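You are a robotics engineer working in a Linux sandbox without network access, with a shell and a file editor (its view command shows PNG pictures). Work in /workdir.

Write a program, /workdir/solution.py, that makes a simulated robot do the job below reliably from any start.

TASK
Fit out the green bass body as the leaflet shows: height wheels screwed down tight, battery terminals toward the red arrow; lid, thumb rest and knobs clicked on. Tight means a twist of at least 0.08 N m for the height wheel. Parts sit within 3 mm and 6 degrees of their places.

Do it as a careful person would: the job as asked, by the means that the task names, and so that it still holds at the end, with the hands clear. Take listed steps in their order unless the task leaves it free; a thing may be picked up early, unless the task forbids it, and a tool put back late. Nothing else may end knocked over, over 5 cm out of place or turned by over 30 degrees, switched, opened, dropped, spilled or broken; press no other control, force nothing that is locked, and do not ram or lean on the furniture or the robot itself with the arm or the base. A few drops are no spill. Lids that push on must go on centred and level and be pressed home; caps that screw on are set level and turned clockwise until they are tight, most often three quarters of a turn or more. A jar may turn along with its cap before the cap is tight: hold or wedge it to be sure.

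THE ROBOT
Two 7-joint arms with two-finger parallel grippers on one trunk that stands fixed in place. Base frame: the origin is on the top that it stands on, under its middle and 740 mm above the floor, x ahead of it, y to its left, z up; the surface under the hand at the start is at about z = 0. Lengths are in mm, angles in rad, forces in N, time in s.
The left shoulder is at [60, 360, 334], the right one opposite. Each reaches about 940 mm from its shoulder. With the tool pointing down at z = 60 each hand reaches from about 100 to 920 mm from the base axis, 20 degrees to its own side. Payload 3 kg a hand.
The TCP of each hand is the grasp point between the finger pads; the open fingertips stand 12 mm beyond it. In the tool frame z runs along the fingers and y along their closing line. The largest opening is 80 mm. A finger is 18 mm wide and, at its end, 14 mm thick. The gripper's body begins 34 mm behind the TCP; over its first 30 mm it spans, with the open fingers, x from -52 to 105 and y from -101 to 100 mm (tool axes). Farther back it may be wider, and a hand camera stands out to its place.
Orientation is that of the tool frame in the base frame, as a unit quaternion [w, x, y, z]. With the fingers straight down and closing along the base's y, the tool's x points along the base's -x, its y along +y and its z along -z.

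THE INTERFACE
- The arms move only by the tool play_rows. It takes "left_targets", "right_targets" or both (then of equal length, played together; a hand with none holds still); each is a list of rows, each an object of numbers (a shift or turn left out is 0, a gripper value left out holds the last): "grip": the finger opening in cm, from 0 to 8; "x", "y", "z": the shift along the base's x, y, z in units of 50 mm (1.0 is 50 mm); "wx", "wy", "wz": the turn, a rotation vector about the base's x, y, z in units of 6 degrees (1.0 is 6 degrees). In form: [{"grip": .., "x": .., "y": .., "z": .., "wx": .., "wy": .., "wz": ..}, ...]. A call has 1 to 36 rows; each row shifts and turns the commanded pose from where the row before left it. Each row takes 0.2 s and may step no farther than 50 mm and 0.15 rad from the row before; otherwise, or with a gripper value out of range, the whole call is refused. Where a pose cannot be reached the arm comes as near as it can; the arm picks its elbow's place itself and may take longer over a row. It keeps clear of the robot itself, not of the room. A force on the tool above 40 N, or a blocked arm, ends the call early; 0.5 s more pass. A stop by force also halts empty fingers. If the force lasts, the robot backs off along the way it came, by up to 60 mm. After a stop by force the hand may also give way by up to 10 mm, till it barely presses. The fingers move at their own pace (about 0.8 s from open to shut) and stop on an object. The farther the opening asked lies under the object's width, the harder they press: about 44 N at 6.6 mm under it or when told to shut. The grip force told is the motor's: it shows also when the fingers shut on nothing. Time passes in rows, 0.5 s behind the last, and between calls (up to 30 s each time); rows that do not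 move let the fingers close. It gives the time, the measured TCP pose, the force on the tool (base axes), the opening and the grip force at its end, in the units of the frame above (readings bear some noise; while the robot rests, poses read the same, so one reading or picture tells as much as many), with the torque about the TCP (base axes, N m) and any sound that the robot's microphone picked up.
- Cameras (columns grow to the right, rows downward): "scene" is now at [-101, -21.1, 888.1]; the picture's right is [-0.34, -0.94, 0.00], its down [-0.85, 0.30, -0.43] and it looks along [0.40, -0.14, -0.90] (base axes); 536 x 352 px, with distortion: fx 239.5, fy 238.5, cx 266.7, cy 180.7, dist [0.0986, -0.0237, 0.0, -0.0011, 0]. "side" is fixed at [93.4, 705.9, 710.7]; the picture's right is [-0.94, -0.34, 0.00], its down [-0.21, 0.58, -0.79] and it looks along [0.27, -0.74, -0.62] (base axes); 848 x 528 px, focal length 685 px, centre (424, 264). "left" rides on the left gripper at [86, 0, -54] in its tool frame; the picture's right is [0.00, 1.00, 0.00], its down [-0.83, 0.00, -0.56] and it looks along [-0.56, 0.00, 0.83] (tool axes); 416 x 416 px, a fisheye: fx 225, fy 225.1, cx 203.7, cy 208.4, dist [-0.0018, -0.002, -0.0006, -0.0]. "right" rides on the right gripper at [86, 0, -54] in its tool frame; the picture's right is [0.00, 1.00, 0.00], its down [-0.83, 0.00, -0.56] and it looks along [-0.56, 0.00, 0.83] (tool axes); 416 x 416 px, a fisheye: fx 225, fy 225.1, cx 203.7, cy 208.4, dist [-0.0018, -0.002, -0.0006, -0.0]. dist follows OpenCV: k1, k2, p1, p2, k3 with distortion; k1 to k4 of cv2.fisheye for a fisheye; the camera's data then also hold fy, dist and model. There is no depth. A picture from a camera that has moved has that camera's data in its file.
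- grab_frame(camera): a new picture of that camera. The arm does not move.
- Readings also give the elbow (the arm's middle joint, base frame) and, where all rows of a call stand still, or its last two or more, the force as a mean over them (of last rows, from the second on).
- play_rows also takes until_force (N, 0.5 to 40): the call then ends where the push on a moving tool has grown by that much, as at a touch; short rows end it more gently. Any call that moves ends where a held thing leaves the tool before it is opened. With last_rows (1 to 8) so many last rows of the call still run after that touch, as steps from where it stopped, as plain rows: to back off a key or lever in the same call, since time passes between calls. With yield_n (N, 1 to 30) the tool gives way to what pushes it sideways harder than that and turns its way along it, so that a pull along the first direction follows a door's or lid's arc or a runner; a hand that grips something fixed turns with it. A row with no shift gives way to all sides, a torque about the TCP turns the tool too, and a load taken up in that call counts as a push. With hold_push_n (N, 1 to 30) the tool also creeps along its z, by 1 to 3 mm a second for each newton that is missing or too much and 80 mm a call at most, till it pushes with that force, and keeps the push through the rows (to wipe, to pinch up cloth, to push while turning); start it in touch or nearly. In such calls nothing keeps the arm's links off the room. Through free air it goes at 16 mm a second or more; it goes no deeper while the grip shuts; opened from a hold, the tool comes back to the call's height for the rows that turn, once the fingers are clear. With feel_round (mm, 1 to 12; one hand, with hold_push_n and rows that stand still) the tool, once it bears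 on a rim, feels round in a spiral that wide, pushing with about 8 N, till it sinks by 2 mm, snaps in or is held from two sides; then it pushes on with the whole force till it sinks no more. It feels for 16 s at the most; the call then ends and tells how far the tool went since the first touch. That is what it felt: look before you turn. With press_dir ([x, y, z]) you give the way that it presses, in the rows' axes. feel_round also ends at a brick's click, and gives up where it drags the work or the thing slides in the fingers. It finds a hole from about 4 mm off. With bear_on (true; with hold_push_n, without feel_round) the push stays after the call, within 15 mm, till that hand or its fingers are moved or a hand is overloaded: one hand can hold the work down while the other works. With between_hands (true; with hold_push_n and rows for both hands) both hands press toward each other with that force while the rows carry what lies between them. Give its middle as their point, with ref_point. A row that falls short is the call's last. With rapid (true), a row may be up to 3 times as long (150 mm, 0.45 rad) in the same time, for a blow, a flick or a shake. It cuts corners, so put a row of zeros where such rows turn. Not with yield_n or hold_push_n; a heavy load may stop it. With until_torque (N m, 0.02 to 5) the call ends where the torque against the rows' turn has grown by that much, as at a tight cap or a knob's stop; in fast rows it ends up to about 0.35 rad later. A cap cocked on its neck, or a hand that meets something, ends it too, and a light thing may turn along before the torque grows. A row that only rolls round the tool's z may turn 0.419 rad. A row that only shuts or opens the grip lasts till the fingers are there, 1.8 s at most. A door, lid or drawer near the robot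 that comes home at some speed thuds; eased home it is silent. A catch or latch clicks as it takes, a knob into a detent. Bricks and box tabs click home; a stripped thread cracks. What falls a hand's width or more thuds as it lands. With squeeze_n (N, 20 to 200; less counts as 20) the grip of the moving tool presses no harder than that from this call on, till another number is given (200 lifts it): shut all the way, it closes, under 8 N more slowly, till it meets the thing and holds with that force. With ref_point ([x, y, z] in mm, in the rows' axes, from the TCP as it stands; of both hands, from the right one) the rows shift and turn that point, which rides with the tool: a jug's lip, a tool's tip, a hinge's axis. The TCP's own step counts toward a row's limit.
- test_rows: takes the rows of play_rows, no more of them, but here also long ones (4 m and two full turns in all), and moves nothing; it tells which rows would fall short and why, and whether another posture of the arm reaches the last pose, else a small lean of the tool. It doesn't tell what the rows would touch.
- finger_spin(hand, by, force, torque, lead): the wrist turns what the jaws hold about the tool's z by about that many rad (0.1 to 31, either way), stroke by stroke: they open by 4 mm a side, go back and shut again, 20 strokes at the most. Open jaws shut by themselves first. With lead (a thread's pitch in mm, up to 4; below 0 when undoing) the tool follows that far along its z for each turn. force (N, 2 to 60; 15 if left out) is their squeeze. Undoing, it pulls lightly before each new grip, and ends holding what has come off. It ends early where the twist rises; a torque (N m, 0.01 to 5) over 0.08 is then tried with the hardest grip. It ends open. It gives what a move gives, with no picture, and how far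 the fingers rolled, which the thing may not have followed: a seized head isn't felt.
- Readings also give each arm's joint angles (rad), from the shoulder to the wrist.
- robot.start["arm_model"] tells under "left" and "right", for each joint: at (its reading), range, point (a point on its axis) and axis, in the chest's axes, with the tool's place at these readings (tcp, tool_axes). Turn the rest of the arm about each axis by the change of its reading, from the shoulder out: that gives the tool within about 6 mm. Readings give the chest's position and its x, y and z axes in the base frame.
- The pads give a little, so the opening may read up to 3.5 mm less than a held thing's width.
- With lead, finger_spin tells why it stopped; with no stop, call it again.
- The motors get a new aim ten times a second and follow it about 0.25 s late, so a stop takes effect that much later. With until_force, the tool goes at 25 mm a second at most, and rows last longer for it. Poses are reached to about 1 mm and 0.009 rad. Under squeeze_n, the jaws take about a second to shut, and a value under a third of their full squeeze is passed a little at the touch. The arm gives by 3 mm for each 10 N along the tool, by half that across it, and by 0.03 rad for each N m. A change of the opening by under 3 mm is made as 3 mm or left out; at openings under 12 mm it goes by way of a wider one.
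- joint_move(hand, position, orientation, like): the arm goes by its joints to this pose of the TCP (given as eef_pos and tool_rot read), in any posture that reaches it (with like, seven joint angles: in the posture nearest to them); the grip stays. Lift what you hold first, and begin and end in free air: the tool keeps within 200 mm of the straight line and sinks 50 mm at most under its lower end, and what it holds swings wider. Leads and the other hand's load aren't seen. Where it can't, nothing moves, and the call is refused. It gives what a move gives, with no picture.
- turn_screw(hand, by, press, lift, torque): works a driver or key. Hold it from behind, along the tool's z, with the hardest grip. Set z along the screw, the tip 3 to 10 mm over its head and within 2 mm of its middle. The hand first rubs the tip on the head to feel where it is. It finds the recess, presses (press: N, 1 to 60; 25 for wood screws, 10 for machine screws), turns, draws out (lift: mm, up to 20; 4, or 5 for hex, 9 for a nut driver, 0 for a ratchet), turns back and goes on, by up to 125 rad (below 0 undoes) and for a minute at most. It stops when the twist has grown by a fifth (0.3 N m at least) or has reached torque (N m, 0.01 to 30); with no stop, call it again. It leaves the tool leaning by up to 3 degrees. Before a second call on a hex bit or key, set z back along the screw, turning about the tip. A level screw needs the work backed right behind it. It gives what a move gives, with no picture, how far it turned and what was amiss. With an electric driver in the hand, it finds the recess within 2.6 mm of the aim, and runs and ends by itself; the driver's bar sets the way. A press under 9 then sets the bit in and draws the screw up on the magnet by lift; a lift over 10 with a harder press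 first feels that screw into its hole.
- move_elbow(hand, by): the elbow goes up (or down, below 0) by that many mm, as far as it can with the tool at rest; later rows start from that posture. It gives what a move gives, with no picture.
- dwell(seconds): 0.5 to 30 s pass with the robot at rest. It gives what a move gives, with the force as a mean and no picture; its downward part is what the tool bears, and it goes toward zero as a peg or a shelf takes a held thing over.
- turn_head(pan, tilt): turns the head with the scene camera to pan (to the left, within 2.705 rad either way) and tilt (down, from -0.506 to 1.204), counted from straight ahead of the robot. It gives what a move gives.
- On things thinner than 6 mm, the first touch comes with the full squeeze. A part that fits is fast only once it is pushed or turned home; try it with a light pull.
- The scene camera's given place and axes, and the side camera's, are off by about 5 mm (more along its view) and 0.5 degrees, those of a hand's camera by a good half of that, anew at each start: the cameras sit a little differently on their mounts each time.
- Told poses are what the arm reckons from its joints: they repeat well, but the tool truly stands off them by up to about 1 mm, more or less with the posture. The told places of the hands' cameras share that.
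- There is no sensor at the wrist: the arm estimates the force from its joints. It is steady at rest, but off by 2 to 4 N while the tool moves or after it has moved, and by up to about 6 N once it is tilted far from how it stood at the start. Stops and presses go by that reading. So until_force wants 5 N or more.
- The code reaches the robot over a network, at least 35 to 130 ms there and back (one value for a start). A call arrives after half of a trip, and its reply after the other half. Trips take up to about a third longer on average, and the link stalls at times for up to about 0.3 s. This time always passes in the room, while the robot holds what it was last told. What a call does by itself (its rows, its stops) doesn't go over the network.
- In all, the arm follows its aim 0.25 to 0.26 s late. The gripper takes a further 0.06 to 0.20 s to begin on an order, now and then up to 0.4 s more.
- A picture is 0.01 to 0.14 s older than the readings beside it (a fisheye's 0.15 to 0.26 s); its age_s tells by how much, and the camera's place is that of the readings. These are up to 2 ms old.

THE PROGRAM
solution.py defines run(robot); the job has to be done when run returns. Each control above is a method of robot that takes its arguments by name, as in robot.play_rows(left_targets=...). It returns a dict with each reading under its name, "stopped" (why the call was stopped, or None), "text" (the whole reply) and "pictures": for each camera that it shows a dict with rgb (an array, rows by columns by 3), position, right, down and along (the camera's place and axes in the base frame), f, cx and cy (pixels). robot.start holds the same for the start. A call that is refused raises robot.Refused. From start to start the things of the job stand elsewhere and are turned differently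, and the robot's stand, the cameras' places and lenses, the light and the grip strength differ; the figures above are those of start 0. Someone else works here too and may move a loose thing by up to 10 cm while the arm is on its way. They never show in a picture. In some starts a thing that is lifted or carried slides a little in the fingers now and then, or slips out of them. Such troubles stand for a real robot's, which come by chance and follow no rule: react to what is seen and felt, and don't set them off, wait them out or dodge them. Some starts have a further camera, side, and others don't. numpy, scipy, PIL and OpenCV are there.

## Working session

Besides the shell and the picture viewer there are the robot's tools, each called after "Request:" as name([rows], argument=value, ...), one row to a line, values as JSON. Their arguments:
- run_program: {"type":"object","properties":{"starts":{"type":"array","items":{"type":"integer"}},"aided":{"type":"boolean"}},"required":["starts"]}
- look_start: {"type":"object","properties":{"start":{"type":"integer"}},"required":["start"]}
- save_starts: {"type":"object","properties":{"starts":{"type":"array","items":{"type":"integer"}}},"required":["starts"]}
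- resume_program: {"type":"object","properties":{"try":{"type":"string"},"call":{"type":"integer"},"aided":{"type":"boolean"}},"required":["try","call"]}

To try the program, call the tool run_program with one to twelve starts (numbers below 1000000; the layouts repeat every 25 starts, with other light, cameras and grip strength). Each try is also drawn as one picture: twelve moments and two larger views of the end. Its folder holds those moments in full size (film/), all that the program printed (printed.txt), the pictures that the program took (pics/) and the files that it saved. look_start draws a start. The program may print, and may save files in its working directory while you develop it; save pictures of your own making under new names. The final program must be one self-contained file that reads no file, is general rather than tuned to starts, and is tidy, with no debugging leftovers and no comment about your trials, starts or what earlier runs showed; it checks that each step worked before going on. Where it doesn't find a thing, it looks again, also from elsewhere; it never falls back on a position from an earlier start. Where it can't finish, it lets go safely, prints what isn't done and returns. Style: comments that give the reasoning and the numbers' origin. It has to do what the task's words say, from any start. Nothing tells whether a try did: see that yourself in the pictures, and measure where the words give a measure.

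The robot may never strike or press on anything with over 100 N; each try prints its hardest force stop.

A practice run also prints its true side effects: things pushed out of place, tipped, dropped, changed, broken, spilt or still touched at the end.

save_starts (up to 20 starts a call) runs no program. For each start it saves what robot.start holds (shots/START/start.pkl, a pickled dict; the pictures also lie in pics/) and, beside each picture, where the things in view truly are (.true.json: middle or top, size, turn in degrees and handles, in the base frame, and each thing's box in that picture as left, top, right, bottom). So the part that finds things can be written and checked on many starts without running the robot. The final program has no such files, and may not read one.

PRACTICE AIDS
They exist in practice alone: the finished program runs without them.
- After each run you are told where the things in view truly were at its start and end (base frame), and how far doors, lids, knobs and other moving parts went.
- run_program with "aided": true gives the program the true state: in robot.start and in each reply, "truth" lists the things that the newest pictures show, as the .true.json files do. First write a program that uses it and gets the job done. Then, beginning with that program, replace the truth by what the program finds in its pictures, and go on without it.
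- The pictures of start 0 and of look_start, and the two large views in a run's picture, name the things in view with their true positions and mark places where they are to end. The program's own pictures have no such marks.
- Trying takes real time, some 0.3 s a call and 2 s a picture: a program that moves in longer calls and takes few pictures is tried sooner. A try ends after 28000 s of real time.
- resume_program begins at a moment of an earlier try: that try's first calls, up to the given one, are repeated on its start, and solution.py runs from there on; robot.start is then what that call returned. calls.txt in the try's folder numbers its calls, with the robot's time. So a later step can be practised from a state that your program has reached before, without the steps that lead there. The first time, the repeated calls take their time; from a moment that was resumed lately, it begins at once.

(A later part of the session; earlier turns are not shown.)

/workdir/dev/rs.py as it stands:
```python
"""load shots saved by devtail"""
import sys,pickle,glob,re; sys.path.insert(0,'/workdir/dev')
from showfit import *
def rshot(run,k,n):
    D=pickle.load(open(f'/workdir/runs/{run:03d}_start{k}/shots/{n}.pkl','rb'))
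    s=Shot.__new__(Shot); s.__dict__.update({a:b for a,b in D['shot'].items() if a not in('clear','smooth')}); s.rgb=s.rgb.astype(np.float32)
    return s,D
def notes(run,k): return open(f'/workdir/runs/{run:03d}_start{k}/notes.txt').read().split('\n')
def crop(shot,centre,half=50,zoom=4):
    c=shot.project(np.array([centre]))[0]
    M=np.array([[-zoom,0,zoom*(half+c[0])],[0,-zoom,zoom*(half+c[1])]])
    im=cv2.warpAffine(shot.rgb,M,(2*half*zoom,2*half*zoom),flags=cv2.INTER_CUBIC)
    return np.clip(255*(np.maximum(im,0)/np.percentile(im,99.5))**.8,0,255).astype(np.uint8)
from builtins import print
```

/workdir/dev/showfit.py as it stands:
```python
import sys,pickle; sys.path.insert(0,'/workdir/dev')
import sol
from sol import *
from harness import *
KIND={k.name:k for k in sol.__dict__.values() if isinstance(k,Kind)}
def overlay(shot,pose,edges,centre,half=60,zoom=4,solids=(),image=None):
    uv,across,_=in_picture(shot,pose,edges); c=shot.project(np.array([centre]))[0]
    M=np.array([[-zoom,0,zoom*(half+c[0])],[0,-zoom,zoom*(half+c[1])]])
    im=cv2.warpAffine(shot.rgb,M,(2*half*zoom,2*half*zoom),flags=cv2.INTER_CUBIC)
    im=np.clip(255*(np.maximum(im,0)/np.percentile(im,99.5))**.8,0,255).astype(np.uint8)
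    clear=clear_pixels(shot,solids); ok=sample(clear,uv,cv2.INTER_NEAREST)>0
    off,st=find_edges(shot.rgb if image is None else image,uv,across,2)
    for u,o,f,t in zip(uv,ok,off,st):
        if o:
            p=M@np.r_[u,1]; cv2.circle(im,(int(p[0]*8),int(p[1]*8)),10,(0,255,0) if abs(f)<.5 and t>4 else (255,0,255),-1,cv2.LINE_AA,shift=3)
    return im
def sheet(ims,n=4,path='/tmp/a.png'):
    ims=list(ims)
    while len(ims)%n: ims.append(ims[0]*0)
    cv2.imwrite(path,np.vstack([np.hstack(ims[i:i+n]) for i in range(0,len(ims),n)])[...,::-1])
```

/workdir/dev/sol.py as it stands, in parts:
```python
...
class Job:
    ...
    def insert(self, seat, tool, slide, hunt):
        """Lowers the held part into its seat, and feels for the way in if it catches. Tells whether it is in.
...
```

Request:
run_program(starts=[100,101,104,107], aided=true)

```text
start 100: the program ran to its end; ended at 829 s after 529 calls; force stops 0; side effects: none; picture: runs/022_start100/film.png
truly, at the start (base frame, mm): pickup pad middle [111.0, -560.0, 6.0], turned -48.0 degrees; soapbar pickup middle [495.0, -656.0, 10.0], turned 120.0 degrees; pickup pad middle [393.0, -483.0, 6.0], turned -70.0 degrees; soapbar pickup middle [548.0, -553.0, 10.0], turned -176.0 degrees; bridge bar middle [311.0, 108.0, 6.0], turned -90.0 degrees; saddle middle [404.0, 283.0, 8.0], turned 54.0 degrees; saddle middle [178.0, 139.0, 8.0], turned -108.0 degrees; saddle middle [222.0, 207.0, 8.0], turned 177.0 degrees; saddle middle [440.0, 300.0, 8.0], turned -49.0 degrees; tailpiece middle [322.0, 199.0, 7.0], turned 58.0 degrees; nine-volt battery middle [396.0, -660.0, 9.0], turned -96.0 degrees; height wheel middle [133.0, 272.0, 4.0], turned 54.0 degrees; height wheel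 middle [628.0, 190.0, 4.0], turned -132.0 degrees; battery lid middle [221.0, -481.0, 7.0], turned -97.0 degrees; wooden thumb rest middle [418.0, 116.0, 8.0], turned 130.0 degrees; black knurled knob middle [584.0, 98.0, 9.0], turned -138.0 degrees
truly, at the end (base frame, mm): pickup pad middle [111.0, -560.0, 6.0], turned -48.0 degrees; soapbar pickup middle [495.0, -656.0, 10.0], turned 120.0 degrees; pickup pad middle [393.0, -483.0, 6.0], turned -70.0 degrees; soapbar pickup middle [548.0, -553.0, 10.0], turned -176.0 degrees; bridge bar middle [311.0, 108.0, 6.0], turned -90.0 degrees; saddle middle [387.0, 244.0, 8.0], turned 115.0 degrees; saddle middle [178.0, 139.0, 8.0], turned -108.0 degrees; saddle middle [222.0, 207.0, 8.0], turned 177.0 degrees; saddle middle [440.0, 300.0, 8.0], turned -49.0 degrees; tailpiece middle [322.0, 199.0, 7.0], turned 58.0 degrees; nine-volt battery middle [382.0, -634.0, 9.0], turned -64.0 degrees; height wheel middle [133.0, 272.0, 4.0], turned 54.0 degrees; height wheel middle [628.0, 190.0, 4.0], turned -132.0 degrees; battery lid middle [221.0, -481.0, 7.0], turned -97.0 degrees; wooden thumb rest middle [418.0, 116.0, 8.0], turned 130.0 degrees; black knurled knob middle [584.0, 98.0, 9.0], turned -138.0 degrees
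done None troubles 2 sim 829.0 real 1020 ['the black knob slipped out of the left hand', 'joint_move was refused: it found no way there; nothing moved']

start 101: the program ran to its end; ended at 1208 s after 815 calls; force stops 0; side effects: none; picture: runs/022_start101/film.png
truly, at the start (base frame, mm): pickup pad middle [239.0, -439.0, 6.0], turned -4.0 degrees; soapbar pickup middle [598.0, -403.0, 10.0], turned -120.0 degrees; pickup pad middle [434.0, -517.0, 6.0], turned -62.0 degrees; soapbar pickup middle [557.0, -543.0, 10.0], turned 97.0 degrees; bridge bar middle [441.0, 179.0, 6.0], turned 79.0 degrees; saddle middle [644.0, 250.0, 8.0], turned -163.0 degrees; saddle middle [544.0, 142.0, 8.0], turned 128.0 degrees; saddle middle [113.0, 83.0, 8.0], turned -119.0 degrees; saddle middle [369.0, 303.0, 8.0], turned 109.0 degrees; tailpiece middle [226.0, 195.0, 7.0], turned -86.0 degrees; nine-volt battery middle [143.0, -466.0, 9.0], turned 141.0 degrees; height wheel middle [63.0, -55.0, 4.0], turned 109.0 degrees; height wheel middle [317.0, 180.0, 4.0], turned 73.0 degrees; battery lid middle [386.0, -410.0, 7.0], turned 86.0 degrees; wooden thumb rest middle [455.0, 289.0, 8.0], turned -75.0 degrees; black knurled knob middle [560.0, 315.0, 9.0], turned 101.0 degrees
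truly, at the end (base frame, mm): pickup pad middle [239.0, -439.0, 6.0], turned -4.0 degrees; soapbar pickup middle [598.0, -403.0, 10.0], turned -120.0 degrees; pickup pad middle [434.0, -517.0, 6.0], turned -62.0 degrees; soapbar pickup middle [557.0, -543.0, 10.0], turned 97.0 degrees; bridge bar middle [441.0, 179.0, 6.0], turned 79.0 degrees; saddle middle [644.0, 250.0, 8.0], turned -163.0 degrees; saddle middle [544.0, 142.0, 8.0], turned 128.0 degrees; saddle middle [113.0, 83.0, 8.0], turned -119.0 degrees; saddle middle [447.0, 388.0, 8.0], turned 139.0 degrees; tailpiece middle [226.0, 195.0, 7.0], turned -86.0 degrees; nine-volt battery middle [143.0, -466.0, 9.0], turned 141.0 degrees; height wheel middle [265.0, 284.0, 12.0], turned -30.0 degrees; height wheel middle [317.0, 180.0, 4.0], turned 73.0 degrees; battery lid middle [386.0, -410.0, 7.0], turned 86.0 degrees; wooden thumb rest middle [381.0, 312.0, 8.0], turned -44.0 degrees; black knurled knob middle [560.0, 315.0, 9.0], turned 101.0 degrees
~~~~~~~~~~~~~~~~~~~~~~~~~~~~~~~~~^^^^^^^^^^^^^
  File "solution.py", line 2448, in _experiment
    if not step(thing, fake): continue
           ~~~~^^^^^^^^^^^^^
  File "solution.py", line 2438, in step
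    thing.fell = True; job.set_down(); job.find_lost(); return True
                                       ~~~~~~~~~~~~~^^
  File "solution.py", line 2097, in find_lost
    self.take_up(kind, thing.place)
    ~~~~~~~~~~~~^^^^^^^^^^^^^^^^^^^
  File "solution.py", line 2108, in take_up
    raise Hopeless(f"a {kind.name} is not to be found")
<run_path>.Hopeless: a height wheel is not to be found

done None troubles 0 sim 1207.9 real 1428 []

start 104: the program ran to its end; ended at 469 s after 295 calls; force stops 0; side effects: none; picture: runs/022_start104/film.png
truly, at the start (base frame, mm): pickup pad middle [408.0, -430.0, 6.0], turned -111.0 degrees; soapbar pickup middle [407.0, -524.0, 10.0], turned 35.0 degrees; pickup pad middle [305.0, -468.0, 6.0], turned -117.0 degrees; soapbar pickup middle [128.0, -509.0, 10.0], turned 7.0 degrees; bridge bar middle [399.0, 158.0, 6.0], turned -94.0 degrees; saddle middle [283.0, 315.0, 8.0], turned 88.0 degrees; saddle middle [64.0, 117.0, 8.0], turned 22.0 degrees; saddle middle [246.0, 164.0, 8.0], turned -6.0 degrees; saddle middle [320.0, 357.0, 8.0], turned 168.0 degrees; tailpiece middle [541.0, 181.0, 7.0], turned 175.0 degrees; nine-volt battery middle [186.0, -618.0, 9.0], turned 122.0 degrees; height wheel middle [229.0, 217.0, 4.0], turned 49.0 degrees; height wheel middle [232.0, 280.0, 4.0], turned -116.0 degrees; battery lid middle [317.0, -563.0, 7.0], turned 111.0 degrees; wooden thumb rest middle [421.0, 258.0, 8.0], turned -173.0 degrees; black knurled knob middle [295.0, 212.0, 9.0], turned 87.0 degrees
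truly, at the end (base frame, mm): pickup pad middle [408.0, -430.0, 6.0], turned -111.0 degrees; soapbar pickup middle [407.0, -524.0, 10.0], turned 35.0 degrees; pickup pad middle [305.0, -468.0, 6.0], turned -117.0 degrees; soapbar pickup middle [128.0, -509.0, 10.0], turned 7.0 degrees; bridge bar middle [399.0, 158.0, 6.0], turned -94.0 degrees; saddle middle [417.0, 340.0, 8.0], turned 117.0 degrees; saddle middle [64.0, 117.0, 8.0], turned 22.0 degrees; saddle middle [246.0, 164.0, 8.0], turned -6.0 degrees; saddle middle [320.0, 357.0, 8.0], turned 168.0 degrees; tailpiece middle [541.0, 181.0, 7.0], turned 175.0 degrees; nine-volt battery middle [417.0, -642.0, 13.0], turned -25.0 degrees; height wheel middle [229.0, 217.0, 4.0], turned 49.0 degrees; height wheel middle [430.0, 263.0, 12.0], turned -88.0 degrees; battery lid middle [317.0, -563.0, 7.0], turned 111.0 degrees; wooden thumb rest middle [353.0, 208.0, 8.0], turned -168.0 degrees; black knurled knob middle [494.0, 312.0, 9.0], turned 38.0 degrees
done None troubles 1 sim 468.7 real 609 ['the thumb rest is no longer where it was']

start 107: the program ran to its end; ended at 925 s after 570 calls; force stops 0; side effects: none; picture: runs/022_start107/film.png
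truly, at the start (base frame, mm): pickup pad middle [304.0, -591.0, 6.0], turned 101.0 degrees; soapbar pickup middle [98.0, -501.0, 10.0], turned -101.0 degrees; pickup pad middle [270.0, -525.0, 6.0], turned -95.0 degrees; soapbar pickup middle [466.0, -565.0, 10.0], turned 1.0 degrees; bridge bar middle [401.0, 116.0, 6.0], turned -78.0 degrees; saddle middle [269.0, 293.0, 8.0], turned 24.0 degrees; saddle middle [439.0, 268.0, 8.0], turned 119.0 degrees; saddle middle [603.0, 90.0, 8.0], turned 91.0 degrees; saddle middle [558.0, 120.0, 8.0], turned 49.0 degrees; tailpiece middle [551.0, 239.0, 7.0], turned 39.0 degrees; nine-volt battery middle [125.0, -654.0, 9.0], turned 121.0 degrees; height wheel middle [102.0, -16.0, 4.0], turned -110.0 degrees; height wheel middle [181.0, 174.0, 4.0], turned 131.0 degrees; battery lid middle [604.0, -513.0, 7.0], turned -133.0 degrees; wooden thumb rest middle [241.0, 131.0, 8.0], turned -60.0 degrees; black knurled knob middle [300.0, 125.0, 9.0], turned 97.0 degrees
truly, at the end (base frame, mm): pickup pad middle [304.0, -591.0, 6.0], turned 101.0 degrees; soapbar pickup middle [98.0, -501.0, 10.0], turned -101.0 degrees; pickup pad middle [270.0, -525.0, 6.0], turned -95.0 degrees; soapbar pickup middle [466.0, -565.0, 10.0], turned 1.0 degrees; bridge bar middle [401.0, 116.0, 6.0], turned -78.0 degrees; saddle middle [269.0, 293.0, 8.0], turned 24.0 degrees; saddle middle [447.0, 309.0, 8.0], turned 125.0 degrees; saddle middle [603.0, 90.0, 8.0], turned 91.0 degrees; saddle middle [558.0, 120.0, 8.0], turned 49.0 degrees; tailpiece middle [596.0, 150.0, 7.0], turned 38.0 degrees; nine-volt battery middle [200.0, -673.0, 9.0], turned 91.0 degrees; height wheel middle [102.0, -16.0, 4.0], turned -110.0 degrees;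 height wheel middle [344.0, 181.0, 12.0], turned 90.0 degrees; battery lid middle [604.0, -513.0, 7.0], turned -133.0 degrees; wooden thumb rest middle [241.0, 131.0, 8.0], turned -60.0 degrees; black knurled knob middle [300.0, 125.0, 9.0], turned 97.0 degrees
done None troubles 0 sim 924.8 real 1117 []
```

```bash
cd /workdir/runs; for k in 100 101 104 107; do echo == $k; grep -E "=====|INSPECT|TRUE |!!|skip|no tipping" 022_start$k/notes.txt | sed -E "s/array//g; s/np.float64//g; s/\[[0-9]+ t=[0-9]+ /[/; s/ +/ /g" | awk '/INSPECT/{match($0,/\] [0-9] [-0-9.]+/); sc=substr($0,RSTART+2,RLENGTH-2); next} /TRUE/{print sc, $0; next} {print}' | cut -c1-170; done
```

```text
== 100
[s22] ===== saddle
3 1.72 [s26] TRUE ('saddle', ([388., 250., 8.]), 'yaw', 53.0, 'tilt', 90) FOUND (([ 0., -1., 0.]), ([388.02, 250.72, 7.85]), 143)
4 1.12 [s31] TRUE ('saddle', ([390., 246., 8.]), 'yaw', 175.0, 'tilt', 180) FOUND (([ 0., 0., -1.]), ([388.75, 246.84, 7.5 ]), 84)
3 1.68 [s35] TRUE ('saddle', ([384., 244., 8.]), 'yaw', 55.0, 'tilt', 90) FOUND (([ 0., -1., 0.]), ([384.26, 244.69, 7.85]), 145)
3 1.87 [s39] TRUE ('saddle', ([387., 244., 8.]), 'yaw', 115.0, 'tilt', 0) FOUND (([0., 0., 1.]), ([387.16, 243.54, 7.5 ]), 25)
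[s39] ===== black knob
3 1.27 [s43] TRUE None FOUND (([1., 0., 0.]), ([455.51, 190.48, 10.55]), 90)
4 1.39 [s48] TRUE None FOUND (([ 0., 0., -1.]), ([464.49, 188.25, 9. ]), 0)
3 0.95 [s52] TRUE None FOUND (([1., 0., 0.]), ([459.17, 188.91, 9.79]), -144)
3 1.12 [s56] TRUE None FOUND (([1., 0., 0.]), ([467.3 , 191.79, 9.7 ]), 129)
4 1.41 [s61] TRUE None FOUND (([ 0., 0., -1.]), ([467.51, 183.55, 9. ]), 0)
[s62] !! the black knob slipped out of the left hand
4 1.09 [s66] TRUE None FOUND (([0., 0., 1.]), ([467.36, 162.7 , 11.42]), 0)
[s66] ===== chrome knob
4 1.46 [s71] TRUE None FOUND (([1., 0., 0.]), ([541.78, 160.77, 9.7 ]), 179)
[s71] no tipping plan
3 1.52 [s75] TRUE None FOUND (([0., 0., 1.]), ([548.99, 170.97, 9. ]), 0)
[s75] ===== thumb rest
[s75] skip
[s75] ===== battery
4 1.20 [s80] TRUE ('nine-volt battery', ([ 387., -633., 13.]), 'yaw', -65.0, 'tilt', 90) FOUND (([ 0., -1., 0.]), ([ 385.7, -629.8, 13. ]), 114)
4 1.40 [s85] TRUE ('nine-volt battery', ([ 382., -634., 9.]), 'yaw', -64.0, 'tilt', 0) FOUND (([0., 0., 1.]), ([ 380.81, -631.82, 8.5 ]), -64)
[s85] ===== height wheel
[s85] !! joint_move was refused: it found no way there; nothing moved
== 101
[s24] ===== saddle
4 1.71 [s29] TRUE ('saddle', ([389., 270., 7.]), 'yaw', -130.0, 'tilt', 90) FOUND (([1., 0., 0.]), ([389.46, 270.72, 6.5 ]), -37)
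4 1.25 [s34] TRUE ('saddle', ([387., 272., 8.]), 'yaw', -132.0, 'tilt', 180) FOUND (([ 0., 0., -1.]), ([387.26, 272.5 , 7.5 ]), -39)
3 1.55 [s38] TRUE ('saddle', ([447., 391., 8.]), 'yaw', 137.0, 'tilt', 90) FOUND (([ 0., -1., 0.]), ([447.48, 391.55, 7.85]), -135)
3 1.91 [s42] TRUE ('saddle', ([447., 388., 8.]), 'yaw', 139.0, 'tilt', 0) FOUND (([0., 0., 1.]), ([447.01, 389.26, 7.5 ]), 48)
[s42] ===== black knob
[s42] skip
[s42] ===== chrome knob
3 1.37 [s46] TRUE None FOUND (([1., 0., 0.]), ([ 346.22, -579.19, 9.94]), -3)
[s46] no tipping plan
3 1.83 [s50] TRUE None FOUND (([ 0., 0., -1.]), ([ 341.32, -585.07, 9. ]), 0)
3 1.24 [s54] TRUE None FOUND (([1., 0., 0.]), ([ 342.74, -587.51, 9.7 ]), -3)
3 1.61 [s58] TRUE None FOUND (([0., 0., 1.]), ([ 344.23, -586.42, 9. ]), 0)
[s58] ===== thumb rest
4 1.59 [s63] TRUE ('wooden thumb rest', ([426., 276., 8.]), 'yaw', -104.0, 'tilt', 90) FOUND (([ 0., -1., 0.]), ([427.03, 274.94, 7.5 ]), 76)
4 1.95 [s68] TRUE ('wooden thumb rest', ([426., 276., 8.]), 'yaw', -105.0, 'tilt', 180) FOUND (([ 0., -0., -1.]), ([426.64, 274.62, 7.75]), 75)
4 1.96 [s73] TRUE ('wooden thumb rest', ([380., 312., 8.]), 'yaw', -45.0, 'tilt', 90) FOUND (([ 0., -1., 0.]), ([380.74, 312.92, 7.5 ]), 135)
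4 1.67 [s78] TRUE ('wooden thumb rest', ([381., 312., 8.]), 'yaw', -44.0, 'tilt', 0) FOUND (([0., 0., 1.]), ([381.2 , 312.87, 7.75]), -45)
[s78] ===== battery
[s78] skip
[s78] ===== height wheel
4 0.24 [s83] TRUE ('height wheel', ([265., 284., 12.]), 'yaw', -30.0, 'tilt', 90) FOUND None
4 -0.08 [s88] TRUE ('height wheel', ([265., 284., 12.]), 'yaw', -30.0, 'tilt', 90) FOUND None
3 -1.51 [s97] TRUE ('height wheel', ([265., 284., 12.]), 'yaw', -30.0, 'tilt', 90) FOUND None
3 0.68 [s114] TRUE ('height wheel', ([265., 284., 12.]), 'yaw', -30.0, 'tilt', 90) FOUND None
3 0.64 [s117] TRUE ('height wheel', ([265., 284., 12.]), 'yaw', -30.0, 'tilt', 90) FOUND None
3 0.15 [s120] TRUE ('height wheel', ([265., 284., 12.]), 'yaw', -30.0, 'tilt', 90) FOUND None
3 0.33 [s145] TRUE ('height wheel', ([265., 284., 12.]), 'yaw', -30.0, 'tilt', 90) FOUND None
3 0.56 [s148] TRUE ('height wheel', ([265., 284., 12.]), 'yaw', -30.0, 'tilt', 90) FOUND None
3 0.66 [s151] TRUE ('height wheel', ([265., 284., 12.]), 'yaw', -30.0, 'tilt', 90) FOUND None
== 104
[s23] ===== saddle
3 1.49 [s27] TRUE ('saddle', ([413., 336., 7.]), 'yaw', 115.0, 'tilt', 90) FOUND (([1., 0., 0.]), ([411.78, 336.06, 6.67]), -156)
[s27] no tipping plan
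3 1.79 [s31] TRUE ('saddle', ([417., 340., 8.]), 'yaw', 117.0, 'tilt', 0) FOUND (([0., 0., 1.]), ([416.65, 339.65, 7.5 ]), 27)
[s31] ===== black knob
3 1.46 [s35] TRUE ('black knurled knob', ([496., 322., 10.]), 'yaw', 37.0, 'tilt', 90) FOUND (([1., 0., 0.]), ([495.03, 321.73, 9.7 ]), 127)
[s35] no tipping plan
3 1.46 [s39] TRUE ('black knurled knob', ([494., 312., 9.]), 'yaw', 38.0, 'tilt', 0) FOUND (([0., 0., 1.]), ([493.58, 311.54, 9. ]), 0)
[s39] ===== chrome knob
[s39] skip
[s39] ===== thumb rest
[s40] !! the thumb rest is no longer where it was
[s42] ===== battery
3 1.24 [s46] TRUE ('nine-volt battery', ([ 417., -642., 13.]), 'yaw', -25.0, 'tilt', 90) FOUND (([ 0., -1., 0.]), ([ 414.58, -640.46, 13. ]), -25)
[s46] no tipping plan
[s46] no tipping plan
[s46] no tipping plan
[s46] no tipping plan
[s46] ===== height wheel
3 0.02 [s50] TRUE ('height wheel', ([430., 263., 12.]), 'yaw', -88.0, 'tilt', 90) FOUND None
1 0.70 [s52] TRUE ('height wheel', ([430., 263., 12.]), 'yaw', -88.0, 'tilt', 90) FOUND (([1., 0., 0.]), ([478.69, 88.56, 12.51]), -88)
[s52] no tipping plan
[s52] no tipping plan
[s52] no tipping plan
[s52] no tipping plan
== 107
[s23] ===== saddle
3 1.79 [s27] TRUE ('saddle', ([446., 309., 8.]), 'yaw', 119.0, 'tilt', 90) FOUND (([ 0., -1., 0.]), ([445.73, 309.67, 7.85]), -152)
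3 1.25 [s31] TRUE ('saddle', ([447., 308., 8.]), 'yaw', -63.0, 'tilt', 180) FOUND (([ 0., 0., -1.]), ([447.13, 307.92, 7.5 ]), 27)
3 1.74 [s35] TRUE ('saddle', ([446., 309., 8.]), 'yaw', 121.0, 'tilt', 90) FOUND (([ 0., -1., 0.]), ([445.83, 309.19, 7.85]), 30)
3 1.87 [s39] TRUE ('saddle', ([447., 309., 8.]), 'yaw', 125.0, 'tilt', 0) FOUND (([0., 0., 1.]), ([446.46, 308.87, 7.5 ]), 34)
[s39] ===== black knob
3 1.25 [s43] TRUE ('tailpiece', ([596., 150., 7.]), 'yaw', 38.0, 'tilt', 0) FOUND (([1., 0., 0.]), ([424.07, 224.5 , 9.7 ]), -180)
3 1.83 [s47] TRUE ('tailpiece', ([596., 150., 7.]), 'yaw', 38.0, 'tilt', 0) FOUND (([ 0., 0., -1.]), ([422.99, 226.57, 9. ]), 0)
3 1.35 [s51] TRUE ('tailpiece', ([596., 150., 7.]), 'yaw', 38.0, 'tilt', 0) FOUND (([1., 0., 0.]), ([423.28, 224.41, 9.7 ]), 18)
3 1.38 [s55] TRUE ('tailpiece', ([596., 150., 7.]), 'yaw', 38.0, 'tilt', 0) FOUND (([0., 0., 1.]), ([424.96, 225.75, 9. ]), 0)
[s55] ===== chrome knob
3 1.25 [s59] TRUE ('tailpiece', ([596., 150., 7.]), 'yaw', 38.0, 'tilt', 0) FOUND (([1., 0., 0.]), ([507. , 172.79, 9.7 ]), 2)
3 1.45 [s63] TRUE ('tailpiece', ([596., 150., 7.]), 'yaw', 38.0, 'tilt', 0) FOUND (([0., 0., 1.]), ([507.38, 172.3 , 9. ]), 0)
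[s63] ===== thumb rest
[s63] skip
[s63] ===== battery
4 1.37 [s68] TRUE ('nine-volt battery', ([ 197., -673., 13.]), 'yaw', 91.0, 'tilt', 90) FOUND (([ 0., -1., 0.]), ([ 197.95, -674.09, 13. ]), 91)
4 1.39 [s73] TRUE ('nine-volt battery', ([ 200., -673., 9.]), 'yaw', 91.0, 'tilt', 180) FOUND (([0., 0., 1.]), ([ 201.29, -673.48, 8.5 ]), 90)
[s73] ===== height wheel
4 0.42 [s78] TRUE ('height wheel', ([344., 181., 12.]), 'yaw', 90.0, 'tilt', 90) FOUND None
3 -0.43 [s82] TRUE ('tailpiece', ([596., 150., 7.]), 'yaw', 38.0, 'tilt', 0) FOUND None
4 -0.45 [s91] TRUE ('tailpiece', ([596., 150., 7.]), 'yaw', 38.0, 'tilt', 0) FOUND None
4 0.80 [s95] TRUE ('tailpiece', ([596., 150., 7.]), 'yaw', 38.0, 'tilt', 0) FOUND (([1., 0., 0.]), ([492.98, -16.57, 9.49]), 0)
[s95] no tipping plan
[s95] no tipping plan
[s95] no tipping plan
[s95] no tipping plan
```

```bash
cd /workdir/dev; cat > /tmp/v1.py <<'EOF'
import sys; sys.path.insert(0,'/workdir/dev')
from rs import *
ims=[]
for k,ns,c,h in ((101,(80,81,82,83),(265,284,12),36),(107,(65,66,67,68),(197,-673,13),60),(107,(70,71,72,73),(200,-673,9),60),(100,(82,83,84,85),(382,-634,9),60),(100,(63,64,65,66),(467,163,9),36)):
    for n in ns:
        s,D=rshot(22,k,n); ims.append(cv2.resize(crop(s,c,h,4),(230,230),interpolation=cv2.INTER_AREA))
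sheet(ims,4)
EOF
python /tmp/v1.py; grep -B12 "s66.*INSPECT" /workdir/runs/022_start100/notes.txt | grep fit | cut -c1-150; grep -B12 "s83.*INSPECT" /workdir/runs/022_start101/notes.txt | grep fit | cut -c1-150
```

```text
[386 t=612 s66] fit black knob [0. 0. 1.] [469.09 162.26   2.59] -0.22 11.38 1.09 0.00 0.00
[386 t=612 s66] fit black knob [0. 0. 1.] [464.7  161.04   0.91] 0.38 9.81 0.53 0.00 0.00
[386 t=612 s66] fit black knob [1. 0. 0.] [469.5  165.11   0.26] 46.67 11.44 0.93 0.00 -0.40
[386 t=612 s66] fit black knob [1. 0. 0.] [465.41 161.02   0.98] -129.48 8.50 0.85 0.00 -0.39
[386 t=612 s66] fit black knob [1. 0. 0.] [462.67 169.14   0.  ] 26.51 0.00 0.34 0.00 0.11
[386 t=612 s66] fit black knob [1. 0. 0.] [462.97 167.8   -0.  ] -152.56 0.00 0.35 0.00 0.00
[386 t=612 s66] fit black knob [ 0.  0. -1.] [467.63 162.74  -0.  ] -0.06 0.00 1.05 0.00 -0.26
[386 t=612 s66] fit black knob [ 0.  0. -1.] [468.64 166.15   0.  ] -0.01 0.00 0.62 0.00 -0.36
[527 t=808 s83] fit height wheel [0. 0. 1.] [269.87 284.86   0.32] -0.22 12.61 0.46 -0.29 0.00
[527 t=808 s83] fit height wheel [0. 0. 1.] [263.53 275.57  -1.65] 0.73 9.97 0.33 -0.36 0.00
[527 t=808 s83] fit height wheel [1. 0. 0.] [266.04 287.5    0.51] 75.11 10.58 0.53 -0.29 0.00
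[527 t=808 s83] fit height wheel [1. 0. 0.] [266.8  287.95  -0.07] -107.15 11.99 0.53 -0.30 0.00
[527 t=808 s83] fit height wheel [1. 0. 0.] [262.99 278.33  -0.  ] 62.21 0.00 0.48 -0.36 0.00
[527 t=808 s83] fit height wheel [1. 0. 0.] [262.7  278.04  -0.  ] -119.69 0.00 0.48 -0.37 0.00
```

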